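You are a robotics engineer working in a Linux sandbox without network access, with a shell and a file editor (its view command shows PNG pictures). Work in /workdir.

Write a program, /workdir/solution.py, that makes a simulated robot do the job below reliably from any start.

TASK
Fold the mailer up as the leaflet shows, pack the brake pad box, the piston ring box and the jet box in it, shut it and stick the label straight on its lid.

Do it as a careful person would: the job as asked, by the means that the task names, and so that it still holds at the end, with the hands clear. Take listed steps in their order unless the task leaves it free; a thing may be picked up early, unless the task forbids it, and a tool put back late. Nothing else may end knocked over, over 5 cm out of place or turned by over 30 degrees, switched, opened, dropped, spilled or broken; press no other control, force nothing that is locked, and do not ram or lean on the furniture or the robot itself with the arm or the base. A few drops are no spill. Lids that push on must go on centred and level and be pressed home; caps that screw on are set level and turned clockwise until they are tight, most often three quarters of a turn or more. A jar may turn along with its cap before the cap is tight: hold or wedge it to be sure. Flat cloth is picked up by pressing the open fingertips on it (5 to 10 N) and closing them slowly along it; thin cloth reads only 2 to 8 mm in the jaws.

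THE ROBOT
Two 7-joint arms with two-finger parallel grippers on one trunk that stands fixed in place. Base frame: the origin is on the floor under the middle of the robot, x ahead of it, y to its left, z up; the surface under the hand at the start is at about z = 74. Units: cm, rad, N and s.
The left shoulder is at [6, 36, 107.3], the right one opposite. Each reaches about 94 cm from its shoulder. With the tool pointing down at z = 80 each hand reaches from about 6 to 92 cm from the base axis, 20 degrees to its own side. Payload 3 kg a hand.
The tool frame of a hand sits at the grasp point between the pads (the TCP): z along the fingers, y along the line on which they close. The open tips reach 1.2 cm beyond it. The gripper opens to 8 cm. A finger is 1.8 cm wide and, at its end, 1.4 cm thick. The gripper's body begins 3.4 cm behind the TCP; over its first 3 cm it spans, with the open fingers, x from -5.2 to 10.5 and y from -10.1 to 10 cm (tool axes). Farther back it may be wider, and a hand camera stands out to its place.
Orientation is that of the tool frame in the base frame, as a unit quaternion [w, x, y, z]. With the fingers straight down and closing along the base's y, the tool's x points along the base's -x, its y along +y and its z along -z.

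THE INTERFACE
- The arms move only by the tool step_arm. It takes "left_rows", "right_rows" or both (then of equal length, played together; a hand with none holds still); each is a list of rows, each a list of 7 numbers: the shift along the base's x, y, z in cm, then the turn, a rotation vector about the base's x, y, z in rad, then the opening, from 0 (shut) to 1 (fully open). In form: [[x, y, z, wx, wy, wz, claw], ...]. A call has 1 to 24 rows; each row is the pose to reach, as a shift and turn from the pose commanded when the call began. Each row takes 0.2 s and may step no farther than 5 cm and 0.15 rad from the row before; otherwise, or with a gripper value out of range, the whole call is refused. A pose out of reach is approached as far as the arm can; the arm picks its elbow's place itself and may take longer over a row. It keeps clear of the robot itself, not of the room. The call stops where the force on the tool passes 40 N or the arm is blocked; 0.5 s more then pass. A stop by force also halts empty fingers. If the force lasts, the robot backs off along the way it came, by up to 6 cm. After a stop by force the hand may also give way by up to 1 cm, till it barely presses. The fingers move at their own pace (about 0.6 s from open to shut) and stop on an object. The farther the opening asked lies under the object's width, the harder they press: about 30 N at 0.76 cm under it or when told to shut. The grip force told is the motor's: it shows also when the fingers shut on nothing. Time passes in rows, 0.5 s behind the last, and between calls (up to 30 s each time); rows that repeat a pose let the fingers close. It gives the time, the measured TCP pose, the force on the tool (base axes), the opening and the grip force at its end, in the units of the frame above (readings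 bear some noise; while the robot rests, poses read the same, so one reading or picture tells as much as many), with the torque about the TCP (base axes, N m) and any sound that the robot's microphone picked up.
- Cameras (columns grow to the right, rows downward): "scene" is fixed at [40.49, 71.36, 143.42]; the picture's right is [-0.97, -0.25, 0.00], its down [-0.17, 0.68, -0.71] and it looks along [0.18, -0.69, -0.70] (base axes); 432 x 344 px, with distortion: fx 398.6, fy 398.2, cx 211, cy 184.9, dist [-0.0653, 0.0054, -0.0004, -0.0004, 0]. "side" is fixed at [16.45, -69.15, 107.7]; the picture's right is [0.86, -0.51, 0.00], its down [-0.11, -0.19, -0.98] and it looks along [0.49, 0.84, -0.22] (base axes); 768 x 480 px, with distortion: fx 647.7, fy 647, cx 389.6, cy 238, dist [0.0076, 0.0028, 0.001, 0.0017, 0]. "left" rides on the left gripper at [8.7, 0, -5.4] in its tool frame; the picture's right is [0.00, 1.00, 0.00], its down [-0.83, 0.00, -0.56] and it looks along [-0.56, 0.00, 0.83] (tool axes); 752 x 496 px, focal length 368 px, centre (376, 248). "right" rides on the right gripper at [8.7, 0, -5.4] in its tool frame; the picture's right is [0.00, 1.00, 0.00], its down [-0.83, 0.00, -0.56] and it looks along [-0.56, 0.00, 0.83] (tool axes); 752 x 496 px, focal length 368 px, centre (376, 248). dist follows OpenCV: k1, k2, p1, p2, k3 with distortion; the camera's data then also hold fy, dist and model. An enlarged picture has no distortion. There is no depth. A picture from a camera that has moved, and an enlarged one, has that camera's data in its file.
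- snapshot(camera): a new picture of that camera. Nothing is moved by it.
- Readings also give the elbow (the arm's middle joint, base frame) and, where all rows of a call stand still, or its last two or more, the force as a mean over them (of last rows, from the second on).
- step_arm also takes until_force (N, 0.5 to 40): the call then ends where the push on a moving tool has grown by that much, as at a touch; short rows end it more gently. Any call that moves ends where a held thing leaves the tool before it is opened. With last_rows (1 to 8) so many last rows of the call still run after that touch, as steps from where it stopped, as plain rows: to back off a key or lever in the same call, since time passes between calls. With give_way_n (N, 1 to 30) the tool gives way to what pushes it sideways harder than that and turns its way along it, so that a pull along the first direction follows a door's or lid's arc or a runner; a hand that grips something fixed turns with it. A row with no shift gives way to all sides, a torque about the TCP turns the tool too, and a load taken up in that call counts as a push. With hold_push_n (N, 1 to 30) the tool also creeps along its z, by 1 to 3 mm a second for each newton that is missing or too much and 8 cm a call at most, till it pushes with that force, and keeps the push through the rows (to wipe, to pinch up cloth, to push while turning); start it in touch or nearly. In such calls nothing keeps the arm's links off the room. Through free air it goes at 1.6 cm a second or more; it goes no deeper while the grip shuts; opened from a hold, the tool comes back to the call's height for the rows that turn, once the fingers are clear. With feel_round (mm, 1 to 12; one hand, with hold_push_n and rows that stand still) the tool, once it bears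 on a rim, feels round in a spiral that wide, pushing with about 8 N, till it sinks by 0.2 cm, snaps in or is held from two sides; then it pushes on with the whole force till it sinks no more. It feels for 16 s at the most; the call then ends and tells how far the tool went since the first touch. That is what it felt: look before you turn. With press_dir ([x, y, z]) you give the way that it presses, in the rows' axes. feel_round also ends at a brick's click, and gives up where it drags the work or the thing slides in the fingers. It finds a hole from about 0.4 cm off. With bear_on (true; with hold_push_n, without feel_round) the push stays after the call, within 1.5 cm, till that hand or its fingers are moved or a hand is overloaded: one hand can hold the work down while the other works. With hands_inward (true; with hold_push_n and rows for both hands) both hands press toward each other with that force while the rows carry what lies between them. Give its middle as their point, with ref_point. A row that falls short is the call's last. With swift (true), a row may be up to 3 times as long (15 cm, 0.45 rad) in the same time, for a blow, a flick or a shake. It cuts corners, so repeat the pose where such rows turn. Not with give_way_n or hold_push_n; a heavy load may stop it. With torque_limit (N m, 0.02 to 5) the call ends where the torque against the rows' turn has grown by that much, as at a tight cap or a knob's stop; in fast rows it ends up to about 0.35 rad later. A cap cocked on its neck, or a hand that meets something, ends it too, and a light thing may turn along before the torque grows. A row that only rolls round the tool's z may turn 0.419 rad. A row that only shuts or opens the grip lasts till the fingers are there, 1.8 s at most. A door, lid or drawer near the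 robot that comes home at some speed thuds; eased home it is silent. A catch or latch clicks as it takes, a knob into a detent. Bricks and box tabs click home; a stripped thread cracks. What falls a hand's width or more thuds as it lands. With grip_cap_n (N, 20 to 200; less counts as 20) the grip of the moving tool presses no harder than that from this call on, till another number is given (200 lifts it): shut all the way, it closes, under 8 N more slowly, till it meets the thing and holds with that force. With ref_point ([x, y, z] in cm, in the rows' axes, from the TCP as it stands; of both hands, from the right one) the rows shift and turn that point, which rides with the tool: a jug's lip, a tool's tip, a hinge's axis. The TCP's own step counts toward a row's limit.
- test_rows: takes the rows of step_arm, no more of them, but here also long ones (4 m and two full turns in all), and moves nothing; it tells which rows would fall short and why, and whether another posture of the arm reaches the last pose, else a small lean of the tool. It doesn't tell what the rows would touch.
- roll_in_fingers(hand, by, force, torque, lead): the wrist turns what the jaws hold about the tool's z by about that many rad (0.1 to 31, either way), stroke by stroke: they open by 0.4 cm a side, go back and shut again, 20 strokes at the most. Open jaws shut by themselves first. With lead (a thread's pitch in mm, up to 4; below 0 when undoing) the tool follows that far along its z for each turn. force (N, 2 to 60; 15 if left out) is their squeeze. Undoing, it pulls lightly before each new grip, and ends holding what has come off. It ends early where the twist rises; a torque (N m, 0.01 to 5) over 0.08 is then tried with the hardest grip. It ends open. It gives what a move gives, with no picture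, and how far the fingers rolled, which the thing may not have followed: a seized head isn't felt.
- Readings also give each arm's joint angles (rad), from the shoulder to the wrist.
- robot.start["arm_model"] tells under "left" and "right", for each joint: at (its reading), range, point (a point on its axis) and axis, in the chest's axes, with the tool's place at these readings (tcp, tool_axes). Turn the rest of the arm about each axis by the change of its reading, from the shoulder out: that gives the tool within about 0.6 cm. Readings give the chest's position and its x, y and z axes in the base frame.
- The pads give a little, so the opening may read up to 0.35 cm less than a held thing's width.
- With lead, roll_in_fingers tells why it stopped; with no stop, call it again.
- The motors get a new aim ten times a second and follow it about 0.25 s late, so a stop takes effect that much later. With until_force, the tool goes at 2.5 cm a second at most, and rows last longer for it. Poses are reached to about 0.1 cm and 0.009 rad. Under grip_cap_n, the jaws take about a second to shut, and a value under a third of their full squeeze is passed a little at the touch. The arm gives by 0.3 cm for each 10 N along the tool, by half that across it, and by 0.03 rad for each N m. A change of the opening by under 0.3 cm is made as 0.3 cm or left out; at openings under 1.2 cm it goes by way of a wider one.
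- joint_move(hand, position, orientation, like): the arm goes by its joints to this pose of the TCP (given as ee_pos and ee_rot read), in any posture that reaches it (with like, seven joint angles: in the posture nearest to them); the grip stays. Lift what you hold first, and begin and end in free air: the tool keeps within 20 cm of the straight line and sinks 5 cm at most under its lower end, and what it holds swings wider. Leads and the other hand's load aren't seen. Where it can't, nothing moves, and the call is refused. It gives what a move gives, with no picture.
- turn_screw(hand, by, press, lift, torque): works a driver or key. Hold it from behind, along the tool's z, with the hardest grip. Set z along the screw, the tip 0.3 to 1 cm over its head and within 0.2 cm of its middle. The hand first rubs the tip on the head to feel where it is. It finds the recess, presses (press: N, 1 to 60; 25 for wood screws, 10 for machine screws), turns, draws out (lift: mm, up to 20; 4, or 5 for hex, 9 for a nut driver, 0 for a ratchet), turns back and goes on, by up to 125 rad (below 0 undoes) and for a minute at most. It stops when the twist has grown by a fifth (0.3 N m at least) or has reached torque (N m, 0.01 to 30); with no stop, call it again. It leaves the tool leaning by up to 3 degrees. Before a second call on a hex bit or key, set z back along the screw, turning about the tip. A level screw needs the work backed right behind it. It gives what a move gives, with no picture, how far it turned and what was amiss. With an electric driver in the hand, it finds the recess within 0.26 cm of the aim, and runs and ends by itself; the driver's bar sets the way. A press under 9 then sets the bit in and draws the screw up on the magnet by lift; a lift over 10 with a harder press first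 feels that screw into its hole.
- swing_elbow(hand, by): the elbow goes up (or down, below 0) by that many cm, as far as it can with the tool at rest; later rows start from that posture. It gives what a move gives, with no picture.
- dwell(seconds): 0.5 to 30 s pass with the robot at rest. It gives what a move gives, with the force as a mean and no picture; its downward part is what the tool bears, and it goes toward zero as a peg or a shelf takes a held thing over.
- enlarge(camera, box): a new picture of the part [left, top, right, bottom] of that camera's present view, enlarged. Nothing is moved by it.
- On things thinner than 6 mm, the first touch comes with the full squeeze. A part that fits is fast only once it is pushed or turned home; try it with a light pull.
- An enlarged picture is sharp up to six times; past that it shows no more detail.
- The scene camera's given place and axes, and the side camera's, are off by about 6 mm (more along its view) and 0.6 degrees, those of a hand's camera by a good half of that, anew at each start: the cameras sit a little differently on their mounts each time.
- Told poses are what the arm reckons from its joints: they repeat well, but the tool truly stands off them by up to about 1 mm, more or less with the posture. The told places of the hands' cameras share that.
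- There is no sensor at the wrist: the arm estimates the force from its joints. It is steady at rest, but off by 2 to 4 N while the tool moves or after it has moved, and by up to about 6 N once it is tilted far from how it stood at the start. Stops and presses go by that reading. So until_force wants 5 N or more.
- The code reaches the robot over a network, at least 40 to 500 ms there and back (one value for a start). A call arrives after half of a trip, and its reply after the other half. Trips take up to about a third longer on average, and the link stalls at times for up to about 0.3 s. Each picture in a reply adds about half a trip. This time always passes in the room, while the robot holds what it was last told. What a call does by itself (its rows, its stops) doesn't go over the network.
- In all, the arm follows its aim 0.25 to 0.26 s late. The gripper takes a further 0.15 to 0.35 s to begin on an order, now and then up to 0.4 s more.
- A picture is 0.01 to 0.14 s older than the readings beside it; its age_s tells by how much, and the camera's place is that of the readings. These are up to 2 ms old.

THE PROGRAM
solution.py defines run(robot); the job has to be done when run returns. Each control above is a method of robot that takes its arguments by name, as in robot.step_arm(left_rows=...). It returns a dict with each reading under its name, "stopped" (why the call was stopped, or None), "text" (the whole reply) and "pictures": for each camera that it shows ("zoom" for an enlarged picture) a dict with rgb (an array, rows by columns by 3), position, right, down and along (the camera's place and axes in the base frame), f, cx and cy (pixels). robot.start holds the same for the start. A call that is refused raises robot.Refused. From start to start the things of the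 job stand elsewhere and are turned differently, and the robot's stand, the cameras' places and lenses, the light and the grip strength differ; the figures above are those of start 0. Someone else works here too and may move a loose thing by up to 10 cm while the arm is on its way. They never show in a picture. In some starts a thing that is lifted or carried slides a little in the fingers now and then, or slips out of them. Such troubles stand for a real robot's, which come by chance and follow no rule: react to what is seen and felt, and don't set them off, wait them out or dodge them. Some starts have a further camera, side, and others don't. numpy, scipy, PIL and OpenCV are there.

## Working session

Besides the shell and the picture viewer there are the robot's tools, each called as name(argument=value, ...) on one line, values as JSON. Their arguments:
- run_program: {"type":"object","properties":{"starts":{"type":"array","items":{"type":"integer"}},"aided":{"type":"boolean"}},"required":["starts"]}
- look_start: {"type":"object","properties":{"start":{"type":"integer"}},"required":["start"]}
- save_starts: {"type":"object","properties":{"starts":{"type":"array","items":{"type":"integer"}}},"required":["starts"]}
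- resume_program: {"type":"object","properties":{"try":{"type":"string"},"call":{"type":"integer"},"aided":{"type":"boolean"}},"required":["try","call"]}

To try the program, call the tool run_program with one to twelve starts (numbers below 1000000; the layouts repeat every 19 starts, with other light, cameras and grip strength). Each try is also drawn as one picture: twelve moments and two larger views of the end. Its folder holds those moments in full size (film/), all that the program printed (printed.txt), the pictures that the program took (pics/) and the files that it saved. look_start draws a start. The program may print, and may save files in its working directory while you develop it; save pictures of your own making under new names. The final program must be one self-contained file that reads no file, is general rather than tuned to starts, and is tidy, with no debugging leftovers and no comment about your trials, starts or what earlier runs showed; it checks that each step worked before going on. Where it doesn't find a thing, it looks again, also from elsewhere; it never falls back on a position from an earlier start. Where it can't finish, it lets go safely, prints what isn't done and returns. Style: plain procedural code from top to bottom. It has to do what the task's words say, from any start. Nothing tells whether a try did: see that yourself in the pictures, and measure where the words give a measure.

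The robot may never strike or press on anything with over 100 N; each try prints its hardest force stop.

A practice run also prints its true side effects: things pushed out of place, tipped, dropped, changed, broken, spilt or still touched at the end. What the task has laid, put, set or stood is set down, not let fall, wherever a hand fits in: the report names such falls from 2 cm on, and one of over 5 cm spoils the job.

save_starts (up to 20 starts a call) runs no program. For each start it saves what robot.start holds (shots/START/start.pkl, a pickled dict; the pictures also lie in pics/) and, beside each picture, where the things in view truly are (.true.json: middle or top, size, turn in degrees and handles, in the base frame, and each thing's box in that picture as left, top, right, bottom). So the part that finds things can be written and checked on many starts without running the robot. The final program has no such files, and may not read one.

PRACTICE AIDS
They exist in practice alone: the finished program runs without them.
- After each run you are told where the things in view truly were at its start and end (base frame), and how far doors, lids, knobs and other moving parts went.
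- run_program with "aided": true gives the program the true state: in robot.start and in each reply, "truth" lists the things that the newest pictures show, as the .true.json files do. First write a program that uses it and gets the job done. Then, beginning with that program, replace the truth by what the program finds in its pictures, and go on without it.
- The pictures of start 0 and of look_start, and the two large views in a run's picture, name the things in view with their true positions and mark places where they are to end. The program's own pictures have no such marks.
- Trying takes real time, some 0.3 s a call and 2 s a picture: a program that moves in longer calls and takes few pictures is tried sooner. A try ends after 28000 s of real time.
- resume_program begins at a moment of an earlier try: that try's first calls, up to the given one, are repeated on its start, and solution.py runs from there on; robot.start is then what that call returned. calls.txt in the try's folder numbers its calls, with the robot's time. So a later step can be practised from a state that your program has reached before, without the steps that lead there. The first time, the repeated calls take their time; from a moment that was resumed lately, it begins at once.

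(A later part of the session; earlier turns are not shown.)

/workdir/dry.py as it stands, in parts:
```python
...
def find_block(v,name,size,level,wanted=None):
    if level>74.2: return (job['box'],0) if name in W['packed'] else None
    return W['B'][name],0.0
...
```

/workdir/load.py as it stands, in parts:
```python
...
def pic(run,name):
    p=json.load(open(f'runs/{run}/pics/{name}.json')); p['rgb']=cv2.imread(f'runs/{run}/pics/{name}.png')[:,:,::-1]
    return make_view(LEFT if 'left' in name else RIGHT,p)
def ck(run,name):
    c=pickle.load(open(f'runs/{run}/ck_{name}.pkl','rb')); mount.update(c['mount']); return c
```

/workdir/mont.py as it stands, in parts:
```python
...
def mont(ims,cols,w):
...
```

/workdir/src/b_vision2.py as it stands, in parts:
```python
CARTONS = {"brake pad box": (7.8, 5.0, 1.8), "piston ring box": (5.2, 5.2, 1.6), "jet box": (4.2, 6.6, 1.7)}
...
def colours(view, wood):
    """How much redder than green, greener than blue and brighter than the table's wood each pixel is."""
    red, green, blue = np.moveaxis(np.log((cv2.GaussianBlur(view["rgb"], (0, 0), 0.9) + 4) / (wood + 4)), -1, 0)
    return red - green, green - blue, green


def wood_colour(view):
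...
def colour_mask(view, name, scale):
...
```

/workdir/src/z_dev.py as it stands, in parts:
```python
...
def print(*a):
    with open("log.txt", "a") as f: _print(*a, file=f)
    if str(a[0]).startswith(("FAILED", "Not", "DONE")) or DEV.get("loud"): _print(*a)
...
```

```bash
cd /workdir && for s in 8 9 15 12 18; do echo "=== $s"; n=$(grep -n "off:" runs/069_start$s/log.txt | tail -1 | cut -d: -f1); tail -n +$n runs/069_start$s/log.txt | cut -c1-220 | head -40; done
```

```text
=== 8
[264] off: Li=90 Lt=89 Ri=90 Rt=89 M=[0.  0.  0.2 0.5 0. ]  | L[ 0  0 -1] 3.44 R[-1 -1  1] 0.28 clicks=2
[272] chosen: Lt=89 Ri=90 Rt=89 M=[0.  0.  0.1 0.7 0. ]  | L[-2 -1  0] 8.00 R[ 0 -1  0] 8.00 room=1.14 leaf=3960
[278] hover: B=89 Li=90 Lt=89 Rt=89 M=[0.  0.  0.1 0.7 0. ]  | L[-1  0  1] 8.00 R[ 1 -1  0] 8.00 xy=[70.8 18.3] yaw=4.51 misfit=0.04
[289] lowered: B=89 Li=90 Lt=89 Ri=90 M=[0.  0.  0.1 0.7 0. ] b[0.22, 3.49, 1.8] | L[ 0 -2 -1] 4.92 R[ 0 -1  1] 8.00
[297] chosen: Lt=89 Ri=90 Rt=89 M=[0.  0.  0.1 0.6 0. ] b[0.23, 3.59, 1.2] | L[-1 -1 -1] 8.00 R[ 1  0 -1] 8.00 room=1.13 leaf=3960
[303] drawn: B=91 Li=90 Lt=89 lid=5 M=[-2.  -0.4  0.1  6.6  0. ] b[0.29, 3.49, 1.2] | L[3 1 6] 0.00 R[0 0 1] 8.00
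[311] chosen: Lt=89 Ri=90 Rt=89 M=[-0.   0.2  0.1 -0.3  0. ] b[0.29, 3.49, 1.2] | L[-1 -1  0] 8.00 R[ 1 -1  1] 8.00 room=1.17 leaf=3960
[317] hover: B=91 Li=90 Lt=89 M=[-0.   0.2  0.1 -0.3  0. ] b[0.29, 3.49, 1.2] | L[ 0 -1  1] 8.00 R[0 0 0] 8.00 xy=[69.6  4.7] yaw=-74.57 misfit=0.04
[327] lowered: B=91 Li=90 Ri=90 Rt=89 M=[-0.   0.2  0.1 -0.3  0. ] b[0.3, 3.59, 1.2] p[2.62, -2.89, 2.7] | L[0 0 0] 5.12 R[ 0 -1 -1] 8.00
[335] chosen: Lt=89 Ri=90 Rt=89 M=[ 0.   0.1  0.1 -0.3  0. ] b[0.23, 3.8, 1.2] p[2.58, -3.19, 1.1] | L[ 0 -1  0] 8.00 R[ 0 -1  0] 8.00 room=-1.55 leaf=3960
[341] drawn: Ri=90 Rt=89 M=[ 0.   0.1  0.1 -0.3  0. ] b[0.23, 3.8, 1.2] p[2.58, -3.19, 1.1] | L[2 0 7] 0.00 R[ 0 -1  0] 8.00
[355] chosen: Lt=89 Ri=90 Rt=89 M=[ 0.   0.2  0.1 -0.3  0. ] b[0.23, 3.8, 1.2] p[2.58, -3.19, 1.1] | L[-2 -1 -2] 8.00 R[0 0 1] 8.00 room=1.12 leaf=3960
[362] hover: Ri=90 Rt=89 M=[ 0.   0.2  0.1 -0.3  0. ] b[0.23, 3.8, 1.2] p[2.58, -3.19, 1.1] | L[-2  0  0] 8.00 R[ 0 -1  0] 8.00 xy=[76.4 19.2] yaw=63.49 misfit=0.03
[372] lowered: B=91 Li=90 Ri=90 Rt=89 M=[ 0.   0.2  0.1 -0.3  0. ] b[0.23, 3.8, 1.2] p[2.79, -3.12, 1.1] j[-1.9, -2.76, 2.8] | L[-3 -1  0] 6.44 R[ 0 -1  0] 8.00
[384] pinch the front wall: B=91 Ri=90 Rt=89 M=[-0.1  0.1  0.2 -0.3  0. ] b[0.26, 4.0, 1.2] p[2.99, -3.15, 1.1] j[-1.93, -2.96, 1.2] | L[-2 -1  0] 7.96 R[ 0 -2  0] 0.28
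[396] pinch the tuck flap: B=90 Li=90 Lt=89 Rt=89 M=[0.  0.1 0.1 0.1 0. ] b[0.1, 4.1, 1.2] p[2.9, -3.2, 1.1] j[-1.9, -2.9, 1.1] | L[ 0 -1  0] 7.96 R[ 0 -1  2] 0.28
[405] pinch a wing: B=90 Li=90 Lw=172 Lt=89 M=[0.4 0.  0.2 0.1 0. ] b[0.1, 4.1, 1.2] p[2.9, -3.1, 1.1] j[-1.9, -2.8, 1.2] | L[-6  1  5] 0.60 R[ 2 -2  0] 0.28
[412] wing set: B=90 Li=90 Lw=103 Lt=89 Rt=89 M=[0.4 0.1 0.2 0.1 0. ] b[0.1, 4.1, 1.2] p[2.9, -3.2, 1.1] j[-2.0, -2.9, 1.2] | L[-1 -1  0] 7.96 R[ 1 -1  0] 0.28
[419] pinch the tuck flap: B=90 Lw=103 Lt=89 Ri=90 Rt=89 M=[0.4 0.1 0.1 0.1 0. ] b[0.1, 4.1, 1.2] p[2.9, -3.2, 1.1] j[-2.0, -2.9, 1.1] | L[0 0 0] 0.28 R[ 0 -2  0] 8.00
[428] pinch a wing: B=90 Lw=103 Ri=90 Rw=172 Rt=89 M=[0.3 0.1 0.1 0.1 0. ] b[0.1, 4.1, 1.2] p[2.9, -3.2, 1.1] j[-2.1, -2.9, 1.1] | L[-1  0  1] 0.28 R[ 0  0 -2] 0.56
  #430  left hand out of reach, approached as far as the arm can: row 3 (row 3: joint 1 at its end (1 is at the shoulder); short by 0.7 cm and 0.105 rad)
FAILED in fold_flap(LEFT) a hand could not go its way [1459, 563]
[431] failed: B=90 Lw=103 Ri=90 Rw=172 Rt=89 M=[ 0.4  0.3  0.1 -1.9  0. ] b[0.06, 4.1, 1.2] p[2.91, -3.2, 1.1] j[-2.1, -2.88, 1.1] | L[-2  0  1] 1.28 R[-1  0 -1] 0.56
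=== 9
[279] off: Li=90 Lt=89 Ri=90 Rt=89 M=[-0.   0.   0.1  0.7  0. ]  | L[0 2 0] 3.46 R[ 0 -2  0] 0.27 clicks=2
[287] chosen: Ri=90 Rt=89 M=[-0.   0.   0.   0.4  0. ]  | L[0 1 0] 8.00 R[0 0 0] 7.98 room=1.14 leaf=5820
[293] hover: B=89 Li=90 Lt=89 M=[-0.   0.   0.   0.4  0. ]  | L[-1  1  1] 8.00 R[0 0 0] 7.98 xy=[54.9 31.2] yaw=10.49 misfit=0.03
[304] lowered: B=90 Li=90 Lt=89 Ri=90 M=[-0.  -0.2  0.  -0.6  0. ] b[0.19, 3.69, 2.3] | L[ 0  2 -1] 4.91 R[-1 -1  0] 7.98
[312] chosen: Ri=90 Rt=89 M=[-0.1 -0.   0.  -0.2  0. ] b[0.2, 3.89, 1.2] | L[0 1 0] 8.00 R[-1  0 -1] 7.98 room=1.19 leaf=5820
[318] hover: Ri=90 Rt=89 M=[-0.1 -0.   0.  -0.2  0. ] b[0.2, 3.89, 1.2] | L[0 1 1] 8.00 R[-1 -1  0] 7.98 xy=[70.5 35. ] yaw=-31.01 misfit=0.03
[328] lowered: B=90 Li=90 Ri=90 Rt=89 M=[-0.1 -0.   0.  -0.2  0. ] b[0.2, 3.89, 1.2] p[2.56, -2.74, 2.2] | L[0 1 0] 5.08 R[-1  0  0] 7.98
[336] chosen: Ri=90 Rt=89 M=[-0.   0.   0.   0.4  0. ] b[0.2, 3.89, 1.2] p[2.44, -3.13, 1.1] | L[-1  1  1] 7.98 R[-1 -1 -1] 7.98 room=1.17 leaf=5820
[346] chosen: Ri=90 Rt=89 M=[-0.   0.   0.   0.4  0. ] b[0.2, 3.89, 1.2] p[2.44, -3.13, 1.1] | L[-1  2  0] 7.98 R[ 0 -1  0] 7.98 room=0.02 leaf=5880
[352] drawn: B=91 Li=90 Lt=89 lid=5 M=[-1.8  0.8  0.  11.4  0. ] b[0.17, 3.98, 1.2] p[2.43, -3.08, 1.1] | L[2 2 6] 0.00 R[0 0 0] 7.98
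[362] chosen: Ri=90 Rt=89 M=[-0.  -0.   0.   0.5  0. ] b[0.24, 3.97, 1.2] p[2.37, -3.12, 1.1] | L[0 1 0] 7.98 R[-2  0  0] 7.98 room=1.17 leaf=4920
[368] hover: B=91 Li=90 Lt=89 M=[-0.  -0.   0.   0.5  0. ] b[0.24, 3.97, 1.2] p[2.37, -3.12, 1.1] | L[-2  1  0] 7.98 R[-1 -1  0] 7.98 xy=[62.8 19.9] yaw=-19.08 misfit=0.02
  #374  left hand out of reach, approached as far as the arm can: row 1 (row 1: joint 4 at its end (1 is at the shoulder); short by 0.7 cm and 0.0 rad)
  #376  left hand out of reach, approached as far as the arm can: row 1 (row 1: joint 4 at its end (1 is at the shoulder); short by 3.7 cm and 0.0 rad)
FAILED in pack a hand could not go its way [1361, 563]
[377] failed: B=91 Li=90 Lt=89 lid=4 flap=2 M=[-7.4 -0.3  0.2 40.5  2. ] p[2.4, -3.08, 1.3] | L[0 1 1] 8.00 R[-1 -1  0] 7.98
=== 15
[262] off: Li=91 Lt=89 Ri=90 Rt=89 M=[-0.2  0.1  0.1 -0.1  0. ]  | L[ 0  1 -2] 3.55 R[ 0  2 -3] 0.29 clicks=2
[270] chosen: Lt=89 Ri=90 Rt=89 M=[-0.1 -0.1 -0.  -0.   0. ]  | L[-1 -1 -1] 7.99 R[-1  0 -1] 7.97 room=1.16 leaf=5220
[276] hover: B=89 Li=91 Lt=89 M=[-0.1 -0.1 -0.  -0.   0. ]  | L[ 0  0 -1] 7.99 R[ 0  2 -2] 7.97 xy=[60.4 23.4] yaw=-6.32 misfit=0.04
[286] lowered: B=89 Li=91 Lt=89 Ri=90 M=[-0.1 -0.1 -0.  -0.   0. ] b[0.19, 3.6, 2.4] | L[ 0  1 -1] 4.91 R[ 0  2 -2] 7.97
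[294] chosen: Lt=89 Ri=90 Rt=89 M=[-0.1 -0.1 -0.  -0.1  0. ] b[0.19, 3.69, 1.2] | L[ 0  0 -2] 7.99 R[-1  0  0] 7.97 room=1.15 leaf=5220
[300] hover: B=89 Lt=89 Rt=89 M=[-0.1 -0.1 -0.  -0.1  0. ] b[0.19, 3.69, 1.2] | L[-1  1 -1] 7.99 R[-1  0  0] 7.97 xy=[70.8 23.3] yaw=-86.84 misfit=0.03
[310] lowered: B=89 Li=91 Ri=90 Rt=89 M=[-0.1 -0.1 -0.  -0.1  0. ] b[0.19, 3.69, 1.2] p[2.36, -2.83, 2.2] | L[-1  0  0] 5.09 R[ 0  2 -1] 7.97
[318] chosen: Lt=89 Ri=90 Rt=89 M=[-0.1 -0.1 -0.  -0.   0. ] b[0.21, 3.99, 1.2] p[2.44, -3.03, 1.1] | L[-1  0  0] 7.99 R[-1  0  0] 7.97 room=-0.46 leaf=5220
[324] drawn: Ri=90 Rt=89 M=[-0.1 -0.1 -0.  -0.   0. ] b[0.21, 3.99, 1.2] p[2.44, -3.03, 1.1] | L[4 2 7] 0.00 R[-1  0 -2] 7.97
[332] chosen: Lt=89 Ri=90 Rt=89 M=[-0.  -0.1 -0.  -0.4  0. ] b[0.21, 3.99, 1.2] p[2.44, -3.03, 1.1] | L[ 0  0 -2] 7.96 R[-1  1  0] 7.97 room=0.78 leaf=5220
[338] hover: Ri=90 Rt=89 M=[-0.  -0.1 -0.  -0.4  0. ] b[0.21, 3.99, 1.2] p[2.44, -3.03, 1.1] | L[ 0  2 -2] 7.96 R[-2  1 -2] 7.97 xy=[73.4 29.3] yaw=72.86 misfit=0.03
  #345  heard: thud, thud, thud
[348] lowered:  M=[-13.3  -7.4 -63.4  42.6 100. ] p[10.14, -6.61, -71.3] j[11.53, -4.16, 2.2] | L[ 0  1 -1] 6.43 R[0 0 1] 7.97
FAILED in pack the folded mailer was not found [1344, 1264]
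[360] failed:  M=[-13.3  -7.4 -63.4  42.6 100. ] p[10.14, -6.61, -71.3] j[11.38, -4.3, 0.8] | L[0 0 0] 7.24 R[-1  2  0] 7.97
=== 12
[290] off: Li=91 Lt=89 Ri=91 Rt=88 M=[-0.  -0.   0.2  0.5  0. ]  | L[ 1  1 -1] 3.48 R[-3 -1 -1] 0.30 clicks=2
[298] chosen: Ri=91 Rt=88 M=[ 0.  -0.   0.1 -0.5  0. ]  | L[ 0 -2 -1] 7.99 R[-2 -1 -1] 7.99 room=1.14 leaf=5700
[304] hover: Li=91 Lt=89 Rt=88 M=[ 0.  -0.   0.1 -0.5  0. ]  | L[2 0 1] 7.99 R[-3  1 -1] 7.99 xy=[52.2 29.1] yaw=5.63 misfit=0.04
[315] lowered: B=89 Li=91 Lt=89 Ri=91 M=[ 0.  -0.   0.1 -0.5  0. ] b[0.12, 3.5, 2.3] | L[ 0  0 -1] 4.94 R[-2  0 -2] 7.99
[323] chosen: Ri=91 Rt=88 M=[ 0.  -0.   0.1 -0.5  0. ] b[0.13, 3.6, 1.2] | L[ 0 -1 -1] 7.99 R[ 0 -2 -1] 7.99 room=1.19 leaf=5700
[329] hover: Ri=91 Rt=88 M=[ 0.  -0.   0.1 -0.5  0. ] b[0.13, 3.6, 1.2] | L[ 0 -2  0] 7.99 R[-2 -1 -2] 7.99 xy=[69.8 26.5] yaw=36.46 misfit=0.03
[339] lowered: B=89 Li=91 Ri=91 Rt=88 M=[ 0.  -0.   0.1 -0.5  0. ] b[0.13, 3.6, 1.2] p[2.4, -2.79, 2.7] | L[ 0 -1  3] 5.10 R[-2  1  0] 7.99
[347] chosen: Ri=91 Rt=88 M=[ 0.  -0.1  0.1 -0.4  0. ] b[0.14, 4.0, 1.2] p[2.4, -2.99, 1.1] | L[ 1 -1 -1] 7.99 R[-1 -1 -1] 7.99 room=1.16 leaf=5700
[353] hover: B=90 Li=91 Lt=89 M=[ 0.  -0.1  0.1 -0.4  0. ] b[0.14, 4.0, 1.2] p[2.4, -2.99, 1.1] | L[1 0 0] 7.99 R[-2  0 -2] 7.99 xy=[60.2 16.7] yaw=-84.53 misfit=0.03
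[363] lowered: B=90 Li=91 Ri=91 Rt=88 M=[ 0.  -0.1  0.1 -0.4  0. ] b[0.14, 4.0, 1.2] p[2.89, -3.1, 1.1] j[-1.78, -2.34, 2.8] | L[-1  0 -2] 6.45 R[-4  1  0] 7.99
before l j[1.84, -1.44, -0.94, 2.58, -0.94, 1.78, -0.15] e[ 20  64 116] f[ 1  0 -1] r j[0.63, -0.85, -0.49, 2.7, -0.38, 1.25, -1.2] e[ -7 -50 134] f[-3  1  0]
by joints l j[0.49, -0.7, -0.0, 2.69, -0.0, 1.15, -1.04] e[ -6  43 137] f[1 0 0] r j[0.63, -0.85, -0.49, 2.7, -0.38, 1.25, -1.2] e[ -7 -50 134] f[-1  1  0]
[377] pinch the front wall: B=90 Ri=91 Rt=88 M=[ 0.  -0.   0.2 -0.4  0. ] b[0.14, 4.1, 1.2] p[2.89, -3.1, 1.1] j[-2.1, -2.73, 1.2] | L[ 1 -1  0] 7.99 R[-2 -1  0] 0.27
[389] pinch the tuck flap: B=90 Li=91 Lt=88 Rt=88 M=[-0.  -0.1  0.1 -0.4  0. ] b[-0.1, 4.6, 1.2] p[2.9, -3.4, 1.1] j[-2.0, -2.5, 1.1] | L[ 2 -1 -1] 7.99 R[-2  1 -1] 0.30
[398] pinch a wing: B=90 Li=91 Lw=172 Lt=88 M=[ 0.4 -0.1  0.2  0.6  0. ] b[-0.02, 4.6, 1.2] p[2.84, -3.45, 1.1] j[-2.05, -2.56, 1.2] | L[ 2 -2  0] 0.59 R[0 0 0] 0.30
[405] wing set: B=90 Li=91 Lw=103 Lt=88 Rt=88 M=[ 0.4 -0.1  0.2 -0.4  0. ] b[-0.1, 4.6, 1.2] p[2.9, -3.4, 1.1] j[-2.0, -2.5, 1.2] | L[ 2 -1  0] 7.97 R[-2  0  0] 0.30
[412] pinch the tuck flap: B=90 Lw=103 Lt=88 Ri=92 Rt=88 M=[ 0.4 -0.1  0.1 -0.4  0. ] b[-0.1, 4.6, 1.2] p[2.9, -3.4, 1.1] j[-2.0, -2.5, 1.1] | L[0 1 1] 0.30 R[-2  1  0] 7.99
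  #418 stopped in row 18 (right hand): the held thing left the tool; the comm stops so far: 2, the hardest at 40 N 
[422] pinch a wing: B=90 Lw=103 Ri=92 Rw=172 Rt=88 M=[ 0.3 -0.   0.1 -0.4  0. ] b[-0.1, 4.6, 1.2] p[2.8, -3.4, 1.1] j[-2.2, -2.5, 1.1] | L[0 0 1] 0.30 R[ 2 -3  3] 0.59
[428] flap 110: B=90 Lw=103 Ri=92 Rw=172 Rt=88 flap=107 M=[ 0.5  0.1  0.2 -1.4  0. ] b[-0.18, 4.6, 1.2] p[2.76, -3.45, 1.1] j[-2.26, -2.54, 1.2] | L[3 2 3] 5.18 R[ 1 -4  2] 0.57
[434] wing set: B=90 Lw=103 Lt=88 Ri=92 Rw=103 Rt=88 flap=107 M=[ 0.5  0.1  0.1 -1.4  0. ] b[-0.18, 4.6, 1.2] p[2.86, -3.45, 1.1] j[-2.26, -2.44, 1.1] | L[0 1 2] 5.21 R[ 0  0 -2] 7.99
  #436 stopped in row 6 (left hand): the held thing left the tool; the comman stops so far: 2, the hardest at 40 N 
[438] lid 58: B=91 Lw=103 lid=59 Ri=92 Rw=103 Rt=88 flap=107 M=[ 0.9 -0.   0.1  0.6  0. ] b[-0.22, 4.7, 1.2] p[2.74, -3.45, 1.1] j[-2.44, -2.46, 1.1] | L[1 0 2] 4.51 R[-1  2 -2] 7.99
[440] lid 66: B=91 Lw=103 lid=67 Ri=92 Rw=103 Rt=88 flap=105 M=[ 1.1 -0.   0.1  0.6  0. ] b[-0.32, 4.71, 1.2] p[2.64, -3.45, 1.1] j[-2.44, -2.46, 1.1] | L[ 1 -1  3] 4.51 R[ 0  2 -2] 7.99
[444] lid down: Lw=103 Lt=88 lid=81 Ri=92 Rw=103 Rt=88 flap=98 M=[ 0.3 -0.2  0.1 -1.4  0. ] b[-0.18, 4.7, 1.2] p[2.86, -3.45, 1.1] j[-2.26, -2.44, 1.1] | L[2 0 5] 6.16 R[-2  1 -2] 7.99 z=8.55
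[448] lid free: Lw=103 Lt=88 lid=81 Ri=92 Rw=103 Rt=88 flap=98 M=[ 0.3 -0.2  0.1 -1.4  0. ] b[-0.18, 4.7, 1.2] p[2.86, -3.45, 1.1] j[-2.36, -2.44, 1.1] | L[ 0 -1 -1] 6.16 R[0 1 0] 7.99
[457] label: Lt=88 Ri=92 Rw=103 Rt=88 M=[ 0.  -0.   0.1  0.3  0. ] b[-0.18, 4.7, 1.2] p[2.86, -3.45, 1.1] j[-2.36, -2.44, 1.1] | L[1 1 0] 7.94 R[-2  0 -1] 7.99 xy=[ 60.6 -26. ] yaw=-24.38 share=0.96
[461] label bent: Ri=92 Rw=103 Rt=88 M=[ 0.  -0.   0.1  0.3  0. ] b[-0.18, 4.7, 1.2] p[2.86, -3.45, 1.1] j[-2.36, -2.44, 1.1] | L[0 0 0] 7.94 R[-5  2 -1] 7.99
[463] label pinched: Ri=92 Rw=103 Rt=88 M=[ 0.  -0.   0.1  0.3  0. ] b[-0.18, 4.7, 1.2] p[2.86, -3.45, 1.1] j[-2.36, -2.44, 1.1] | L[1 0 0] 7.94 R[ 3 -4  2] 0.03
[466] label lifted: Ri=92 Rw=103 Rt=88 M=[ 0.  -0.   0.1  0.3  0. ] b[-0.18, 4.7, 1.2] p[2.86, -3.45, 1.1] j[-2.36, -2.44, 1.1] | L[0 0 0] 7.94 R[-4  1  1] 0.03
[469] label over: B=91 Lw=103 lid=81 Ri=92 Rw=103 Rt=88 flap=98 M=[ 0.  -0.   0.1  0.3  0. ] b[-0.18, 4.7, 1.2] p[2.86, -3.45, 1.1] j[-2.36, -2.44, 1.1] | L[ 0  0 -1] 7.94 R[-5  2  6] 0.03
[475] label pinned: B=91 lid=82 Ri=92 Rw=103 Rt=88 flap=97 M=[ 0.  -0.   0.1  0.3  0. ] b[-0.08, 4.3, 1.2] p[2.86, -3.45, 1.1] j[-2.36, -2.44, 1.1] | L[-1  3  9] 1.46 R[-4  0  9] 0.03
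FAILED in lay_label a hand could not go its way [1541, 563]
[478] failed: B=91 lid=82 Ri=92 Rw=103 Rt=88 flap=96 M=[ 0.  -0.   0.1  0.3  0. ] b[-0.17, 4.2, 1.2] p[2.86, -3.45, 1.1] j[-2.36, -2.44, 1.1] | L[-3  1  9] 1.49 R[0 1 9] 1.86
=== 18
[274] off: Li=90 Lt=90 Ri=90 Rt=89 M=[-0.1 -0.1  0.1 -0.1  0. ]  | L[ 0  2 -1] 3.46 R[ 1 -2  0] 0.27 clicks=2
[282] chosen: Ri=90 Rt=89 M=[-0.1 -0.1  0.   0.1  0. ]  | L[-1  1 -1] 7.98 R[ 1 -1 -1] 7.98 room=1.15 leaf=4620
[290] chosen: Ri=90 Rt=89 M=[-0.1 -0.1  0.   0.1  0. ]  | L[-1  1 -1] 7.98 R[ 1 -1  0] 7.98 room=1.15 leaf=4620
[298] chosen: Ri=90 Rt=89 M=[-0.1 -0.1  0.   0.1  0. ]  | L[ 0  2 -1] 7.98 R[1 0 0] 7.98 room=1.15 leaf=4620
[306] chosen: Ri=90 Rt=89 M=[-0.1 -0.1  0.  -0.   0. ]  | L[ 0  2 -2] 7.98 R[ 1 -2 -1] 7.98 room=1.15 leaf=4620
[314] chosen: Ri=90 Rt=89 M=[-0.  -0.1  0.   0.   0. ]  | L[0 1 0] 7.98 R[ 1 -1 -1] 7.98 room=1.15 leaf=4620
[322] chosen: Ri=90 Rt=89 M=[-0.  -0.1  0.   0.   0. ]  | L[-1  2 -2] 7.98 R[1 0 0] 7.98 room=1.15 leaf=4620
[330] chosen: Ri=90 Rt=89 M=[-0.1 -0.1  0.  -0.1  0. ]  | L[-2  2 -1] 7.98 R[ 2 -1  0] 7.98 room=1.15 leaf=4620
[338] chosen: Ri=90 Rt=89 M=[-0.  -0.1  0.   0.   0. ]  | L[0 1 0] 7.98 R[1 0 0] 7.98 room=1.15 leaf=4620
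[346] chosen: Ri=90 Rt=89 M=[-0.  -0.1  0.  -0.   0. ]  | L[-2  1 -1] 7.98 R[2 0 0] 7.98 room=1.15 leaf=4620
[354] chosen: Ri=90 Rt=89 M=[-0.  -0.1  0.   0.   0. ]  | L[-1  1  0] 7.98 R[ 1 -1  0] 7.98 room=1.15 leaf=4620
FAILED in pack not packed: the brake pad box and the piston ring box and the jet box [1362]
[358] failed: Ri=90 Rt=89 M=[-0.  -0.1  0.   0.   0. ]  | L[-1  1 -1] 7.98 R[1 0 0] 7.98
```

```bash
cd /workdir && ls runs/069_start18/ runs/069_start18/pics | tail -80 | tr '\n' ' '; echo; grep -n "" runs/069_start18/calls.txt | sed -n 272,296p | cut -c1-150; cat jl.py; cat mont.py
```

```text
323_left.json 323_left.png 324_zoom.json 324_zoom.png 327_left.json 327_left.png 330_left.json 330_left.png 332_left.json 332_left.png 333_zoom.json 333_zoom.png 335_left.json 335_left.png 338_left.json 338_left.png 340_left.json 340_left.png 341_zoom.json 341_zoom.png 343_left.json 343_left.png 346_left.json 346_left.png 349_left.json 349_left.png 350_zoom.json 350_zoom.png 352_left.json 352_left.png 355_left.json 355_left.png 357_left.json 357_left.png 358_zoom.json 358_zoom.png 360_left.json 360_left.png 363_left.json 363_left.png 365_left.json 365_left.png 366_zoom.json 366_zoom.png 368_left.json 368_left.png 372_left.json 372_left.png 374_left.json 374_left.png 375_zoom.json 375_zoom.png 377_left.json 377_left.png 380_left.json 380_left.png 382_left.json 382_left.png 383_zoom.json 383_zoom.png 385_left.json 385_left.png 388_left.json 388_left.png 390_left.json 390_left.png 391_zoom.json 391_zoom.png 393_left.json 393_left.png 397_left.json 397_left.png 399_left.json 399_left.png 400_zoom.json 400_zoom.png 402_left.json 402_left.png 404_zoom.json 404_zoom.png 
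272:272 620.2 s step_arm
273:273 621.5 s step_arm
274:274 621.7 s enlarge
275:275 623.7 s step_arm
276:276 625.0 s step_arm
277:277 628.3 s step_arm
278:278 631.6 s step_arm
279:279 631.8 s snapshot
280:280 634.3 s step_arm
281:281 634.5 s snapshot
282:282 635.1 s enlarge
283:283 639.3 s step_arm
284:284 639.5 s snapshot
285:285 641.7 s step_arm
286:286 645.0 s step_arm
287:287 645.2 s snapshot
288:288 647.7 s step_arm
289:289 647.9 s snapshot
290:290 648.5 s enlarge
291:291 652.7 s step_arm
292:292 652.9 s snapshot
293:293 655.1 s step_arm
294:294 658.4 s step_arm
295:295 658.6 s snapshot
296:296 661.1 s step_arm
import sys,numpy as np
np.set_printoptions(precision=2,suppress=True,linewidth=200)
d=sys.argv[1]; a,b=int(sys.argv[2]),int(sys.argv[3]); h=sys.argv[4]
for l in open(f'runs/{d}/joints.txt'):
    w=l.split(); n=int(w[0])
    if a<=n<=b:
        v=np.array(w[2:],float); v=v[:14] if h=='L' else v[14:]
        print(n,w[1][:12],v[:7],np.round(v[7:10]))
import sys,pickle,numpy as np,cv2
def mont(ims,cols,w):
    out=[]
    for im in ims:
        h=int(w*0.66)
        s=min(w/im.shape[1],h/im.shape[0])
        r=cv2.resize(im,None,fx=s,fy=s,interpolation=cv2.INTER_AREA)
        c=np.zeros((h,w,3),np.uint8); c[:r.shape[0],:r.shape[1]]=r[:h,:w]; out.append(c)
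    while len(out)%cols: out.append(np.zeros_like(out[0]))
    return np.vstack([np.hstack(out[i:i+cols]) for i in range(0,len(out),cols)])
if __name__=='__main__':
    for cam in ['scene','side','left','right']:
        ims=[pickle.load(open(f'shots/{s}/start.pkl','rb'))['pictures'][cam]['rgb'][:,:,::-1] for s in range(19)]
        cv2.imwrite(f'v/all_{cam}.png',mont(ims,4,480))
```

```bash
cd /workdir && ls runs/069_start18/pics/*left.png | tail -36 | head -9; python3 - <<'E'
import cv2,glob
from mont import mont
fs=sorted(glob.glob('runs/069_start18/pics/*left.png'))[-10:-4]
print(fs)
cv2.imwrite('v/a.jpg',mont([cv2.imread(f) for f in fs],3,500))
E
python3 jl.py 069_start9 368 378 L; python3 jl.py 069_start15 338 350 L; python3 jl.py 069_start8 419 431 L
```

```text
runs/069_start18/pics/003_left.png
runs/069_start18/pics/007_left.png
runs/069_start18/pics/010_left.png
runs/069_start18/pics/101_left.png
runs/069_start18/pics/216_left.png
runs/069_start18/pics/282_left.png
runs/069_start18/pics/321_left.png
runs/069_start18/pics/323_left.png
runs/069_start18/pics/327_left.png
['runs/069_start18/pics/377_left.png', 'runs/069_start18/pics/380_left.png', 'runs/069_start18/pics/382_left.png', 'runs/069_start18/pics/385_left.png', 'runs/069_start18/pics/388_left.png', 'runs/069_start18/pics/390_left.png']
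369 go [ 0.23  0.61  0.04  2.04 -0.05  0.5  -0.02] [63. 20. 78.]
370 pick_carton [ 0.23  0.65  0.04  2.02 -0.06  0.47 -0.02] [63. 20. 76.]
371 set_jaws [ 0.23  0.65  0.04  2.02 -0.06  0.47 -0.02] [63. 20. 76.]
372 pick_carton [ 0.23  0.58  0.04  2.05 -0.05  0.52 -0.02] [63. 20. 79.]
373 carry_carton [ 2.    0.46 -1.29  2.99  1.55  0.45 -2.12] [30. 31. 79.]
374 place_carton [ 2.29  0.87 -1.48  3.03  1.57  0.87 -2.03] [30. 31. 81.]
375 set_jaws [ 2.29  0.87 -1.48  3.03  1.57  0.87 -2.03] [30. 31. 81.]
376 go [ 2.3   0.94 -1.48  3.03  1.58  0.94 -2.02] [30. 31. 82.]
339 go [ 0.49  0.87 -0.44  1.64  0.5   0.74 -2.06] [73. 29. 78.]
340 pick_carton [ 0.47  0.9  -0.42  1.63  0.51  0.72 -2.06] [73. 29. 76.]
341 set_jaws [ 0.47  0.9  -0.42  1.63  0.51  0.72 -2.06] [73. 29. 76.]
342 pick_carton [ 0.51  0.85 -0.46  1.65  0.5   0.76 -2.06] [73. 29. 79.]
343 carry_carton [ 0.96  0.16 -0.5   2.92  0.69  0.12 -1.74] [36. 28. 79.]
344 place_carton [ 1.01 -0.19 -0.71  2.98  0.09  0.26  0.28] [37. 24. 86.]
345 place_carton [ 1.37  0.17 -0.48  2.64  0.66  0.27  0.33] [36.  4. 84.]
346 place_carton [ 1.17  0.39 -0.22  2.53  1.06  0.18 -0.02] [36.  4. 78.]
347 go [ 1.16  0.4  -0.23  2.52  1.05  0.19 -0.02] [37.  4. 78.]
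349 set_jaws [ 1.16  0.4  -0.23  2.52  1.04  0.2  -0.01] [37.  4. 78.]
350 go [ 1.4   0.09 -0.5   2.69  0.5   0.27  0.48] [35.  4. 86.]
420 go [ 2.86 -0.75 -1.93  1.83 -0.78  1.14 -0.36] [52. -6. 97.]
421 go [ 2.86 -0.75 -1.93  1.83 -0.78  1.14 -0.36] [52. -6. 97.]
422 go [ 2.86 -0.75 -1.93  1.83 -0.78  1.14 -0.36] [52. -6. 97.]
423 go [ 2.86 -0.75 -1.93  1.83 -0.78  1.14 -0.36] [52. -6. 97.]
424 go [ 2.86 -0.75 -1.93  1.83 -0.78  1.14 -0.36] [52. -6. 97.]
425 go [ 2.86 -0.75 -1.93  1.83 -0.78  1.14 -0.36] [52. -6. 97.]
426 go [ 2.86 -0.75 -1.93  1.83 -0.78  1.14 -0.36] [52. -6. 97.]
427 set_jaws [ 2.86 -0.75 -1.93  1.83 -0.78  1.14 -0.36] [52. -6. 97.]
429 go [ 2.81 -0.68 -1.81  1.75 -0.69  1.28 -0.41] [ 52.  -6. 105.]
430 go [ 2.85 -1.14 -1.57  1.48 -0.89  1.7  -0.35] [ 54.  -5. 105.]
```

View /workdir/v/a.jpg

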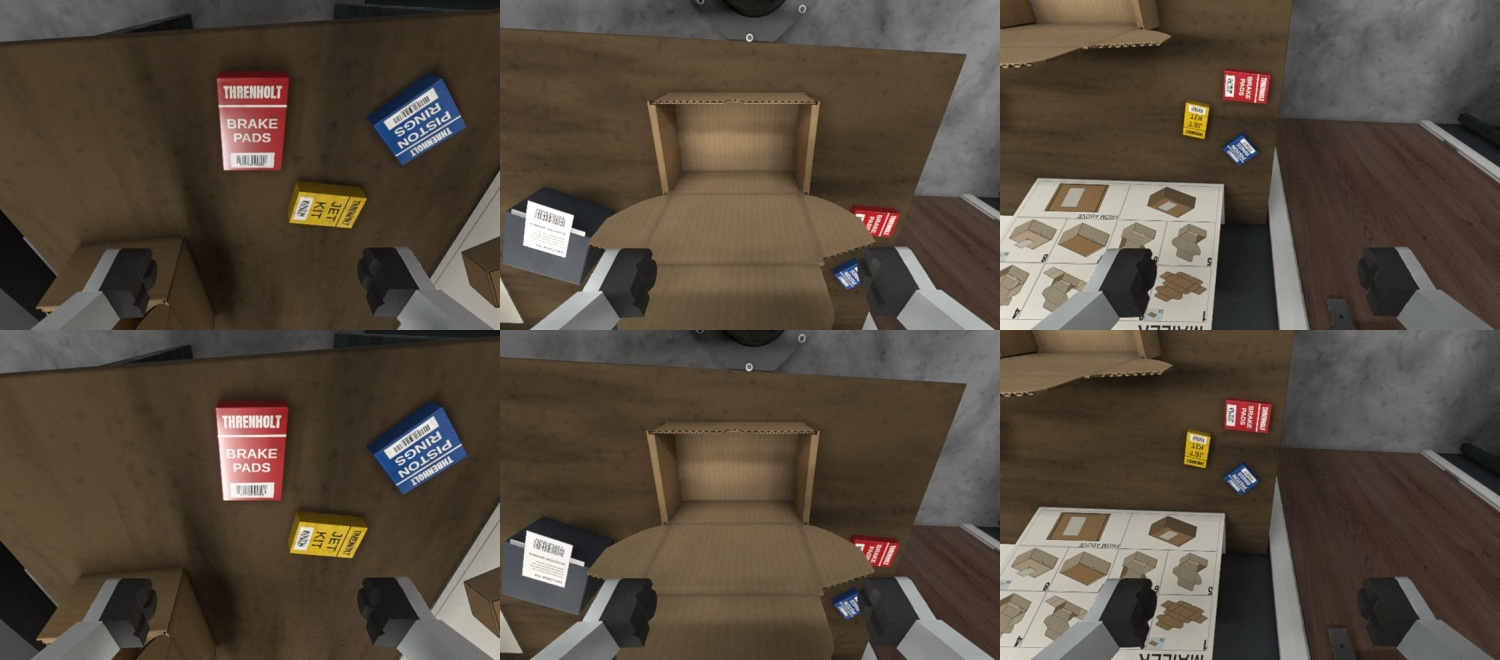

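```bash
cd /workdir && cat load.py lib0.py 2>/dev/null | head -40; cat t_box.py | head -50
```

```text
import pickle,json,glob,sys,time
exec(''.join(open('src/'+f).read() for f in ('a_geom.py','b_vision.py','b_vision2.py')))
np.set_printoptions(precision=2,suppress=True,linewidth=170)
def pic(run,name):
    p=json.load(open(f'runs/{run}/pics/{name}.json')); p['rgb']=cv2.imread(f'runs/{run}/pics/{name}.png')[:,:,::-1]
    return make_view(LEFT if 'left' in name else RIGHT,p)
def ck(run,name):
    c=pickle.load(open(f'runs/{run}/ck_{name}.pkl','rb')); mount.update(c['mount']); return c
import numpy as np, json, cv2
from scipy.spatial.transform import Rotation as Rot
np.set_printoptions(precision=1,suppress=True,linewidth=170)
A=lambda *a: np.array(a,float)
rad=np.radians
def unit(v): v=np.array(v,float); return v/np.linalg.norm(v)
def rotm(axis,deg): return Rot.from_rotvec(unit(axis)*rad(deg)).as_matrix()
def T(p=(0,0,0),R=np.eye(3)):
    M=np.eye(4); M[:3,:3]=R; M[:3,3]=p; return M
def tool(p,z,x):
    z=unit(z); x=np.array(x,float); x=unit(x-z*(x@z)); return T(p,np.stack([x,np.cross(z,x),z],1))
def about(p,axis,deg):
    R=rotm(axis,deg); p=np.array(p,float); return T(p-R@p,R)
def inv(M): return T(-M[:3,:3].T@M[:3,3],M[:3,:3].T)
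def pt(M,p): return np.asarray(p,float)@M[:3,:3].T+M[:3,3]
S={}
def meas(h):
    q=S['st'][h+'_ee_rot']; return T(S['st'][h+'_ee_pos'],Rot.from_quat([q[1],q[2],q[3],q[0]]).as_matrix())
def init(robot):
    S['r']=robot; st=robot.start
    if 'left_ee_pos' not in st: st=robot.dwell(seconds=0.5)
    S['st']=st; S['n']=0
    for h in ('left','right'):
        S[h]=meas(h); S[h+'c']=min(1,st[h+'_opening']/8)
def force(h): return np.array(S['st'][h+'_contact_force'])
def between(a,b,t):
    w=Rot.from_matrix(b[:3,:3]@a[:3,:3].T).as_rotvec()
    return T(a[:3,3]+(b[:3,3]-a[:3,3])*t,Rot.from_rotvec(w*t).as_matrix()@a[:3,:3])
def gap(a,b): return np.linalg.norm(a[:3,3]-b[:3,3]),Rot.from_matrix(b[:3,:3]@a[:3,:3].T).magnitude()
def move(left=None,right=None,step=4.0,turn=0.13,quiet=False,**kw):
    """left/right: pose, or list of poses or (pose, claw)."""
    way={}
import pickle,time,json,glob
exec(''.join(open('src/'+f).read() for f in ('a_geom.py','b_vision.py','b_vision2.py')))
np.set_printoptions(precision=2,suppress=True,linewidth=170)
L=pickle.load(open('lay.pkl','rb')); ims=[]
def lab(v,s):
    r=find_label(v,81.5,((35,L[s]['edge']+48),(-50,-2))); T=L[s]['T']['label']; u=project(v,T['centre'])
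    if not in_sight(v,u,10): return 'lab out'+('' if r is None else ' but m%.2f'%r[1])
    u=u.astype(int); im=v['rgb'].astype(np.uint8)[:,:,::-1].copy()
    if r: [cv2.circle(im,tuple(p.astype(int)),2,(0,0,255),-1) for p in project(v,apply(r[0],corners(LABEL)))]
    ims.append(np.pad(im,((90,90),(90,90),(0,0)))[u[1]:u[1]+180,u[0]:u[0]+180])
    return 'lab none' if r is None else 'lab %s %5.1f m%.2f'%(r[0][:2,3]-T['centre'][:2],wrap(yaw_of(r[0])-T['yaw']-90,180),r[1])
for s in range(19):
    st=pickle.load(open(f'shots/{s}/start.pkl','rb')); v=make_view(LEFT,st['pictures']['left']); out=[]
    for n,size in []:
        r=find_block(v,n,size,74); T=L[s]['T'][n]
        if r is None: out.append('%s none'%n[:3]); continue
        out.append('%s %s %5.1f m%.2f'%(n[:3],r[0][:2,3]-T['centre'][:2],wrap(yaw_of(r[0])-T['yaw'],90),r[1]))
    print(s,' | '.join(out),lab(make_view(RIGHT,st['pictures']['right']),s))
for s in (0,1,3,9,18):
    V=[make_view(LEFT if h=='left' else RIGHT,p) for h,_,p in pickle.load(open(f'runs/013_start{s}/views.pkl','rb'))]
    print(s,' | '.join(lab(v,s) for v in V[1::2]))
ims+=[ims[0]*0]*(-len(ims)%9)
cv2.imwrite('v/f.jpg',np.vstack([np.hstack(ims[i:i+9]) for i in range(0,len(ims),9)]))
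```

```bash
cd /workdir && cat > /tmp/t1.py <<'E'
exec(open('load.py').read())
ck('069_start18','282')
ims=[]
for n in ('377_left','385_left'):
    v=pic('069_start18',n); w=wood_colour(v); r,g,b=colours(v,w)
    print(w, find_block(v,'brake pad box',CARTONS['brake pad box'],74))
    scale=v['f']/(v['told'][2,3]-74)
    m=colour_mask(v,'brake pad box',scale)
    print(scale, v['rgb'][200,345], r[200,345],g[200,345],b[200,345], v['rgb'][130,335], r[130,335],g[130,335])
    ims+=[v['rgb'][:,:,::-1].astype(np.uint8), cv2.cvtColor(np.uint8(m)*255,8)]
from mont import mont
cv2.imwrite('v/a.jpg',mont(ims,4,400))
E
PYTHONPATH=. python3 /tmp/t1.py
```

```text
Traceback (most recent call last):
  File "/tmp/t1.py", line 1, in <module>
    exec(open('load.py').read())
    ~~~~^^^^^^^^^^^^^^^^^^^^^^^^
  File "<string>", line 2, in <module>
  File "<string>", line 4, in <module>
ModuleNotFoundError: No module named 'cv2'
```

View /workdir/v/a.jpg

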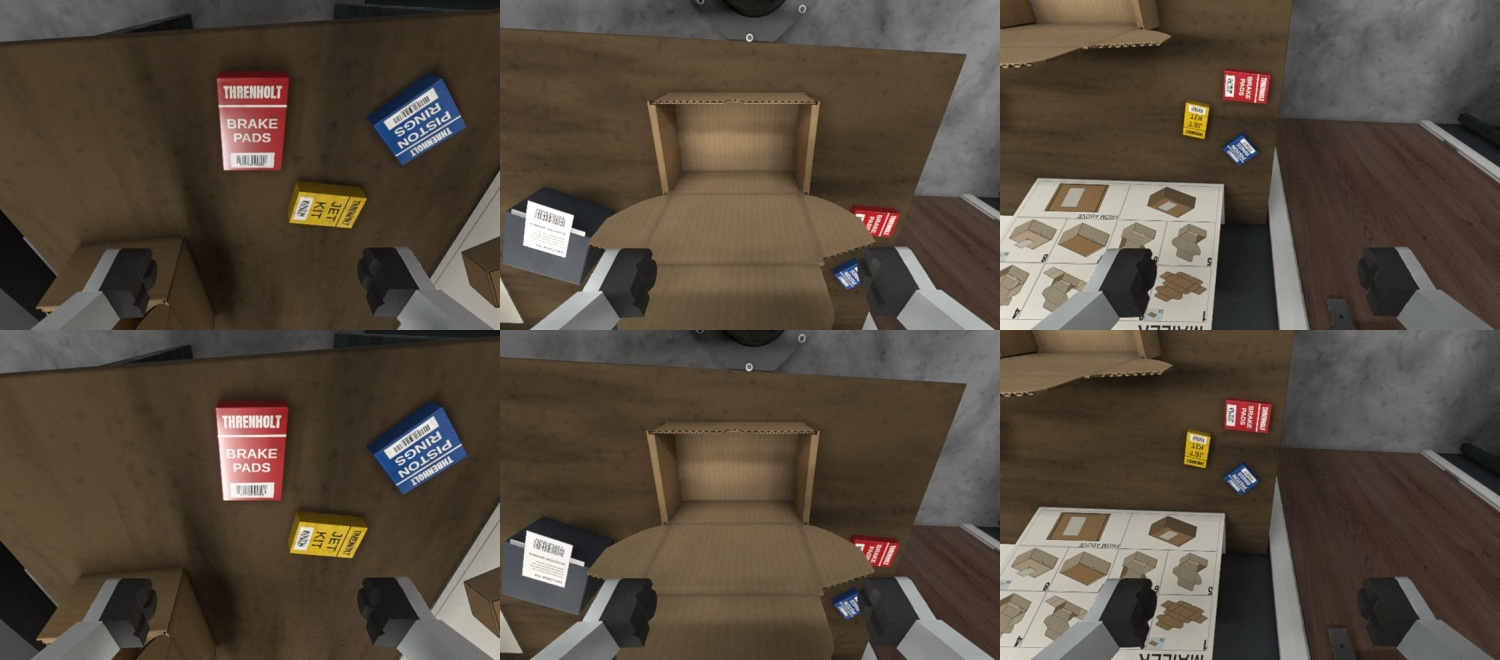

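```bash
cd /workdir && python3 - < /tmp/t1.py
```

```text
[58. 46. 33.] (array([[ 0.02, -1.  ,  0.  , 52.86],
       [ 1.  ,  0.02,  0.  , 22.37],
       [ 0.  ,  0.  ,  1.  , 74.  ],
       [ 0.  ,  0.  ,  0.  ,  1.  ]]), np.float64(0.3950504910799043))
18.61702127659575 [206. 154. 153.] 0.06708193 -0.28997445 1.1470275 [157.  99.  96.] 0.22544396 -0.27072996
[64. 52. 37.] (array([[ 0.01, -1.  ,  0.  , 52.92],
       [ 1.  ,  0.01,  0.  , 22.5 ],
       [ 0.  ,  0.  ,  1.  , 74.  ],
       [ 0.  ,  0.  ,  0.  ,  1.  ]]), np.float64(0.419635365326794))
18.71181262729124 [242. 188. 185.] 0.05023122 -0.29701066 1.2307136 [255. 237. 232.] -0.07071996 -0.28775764
```

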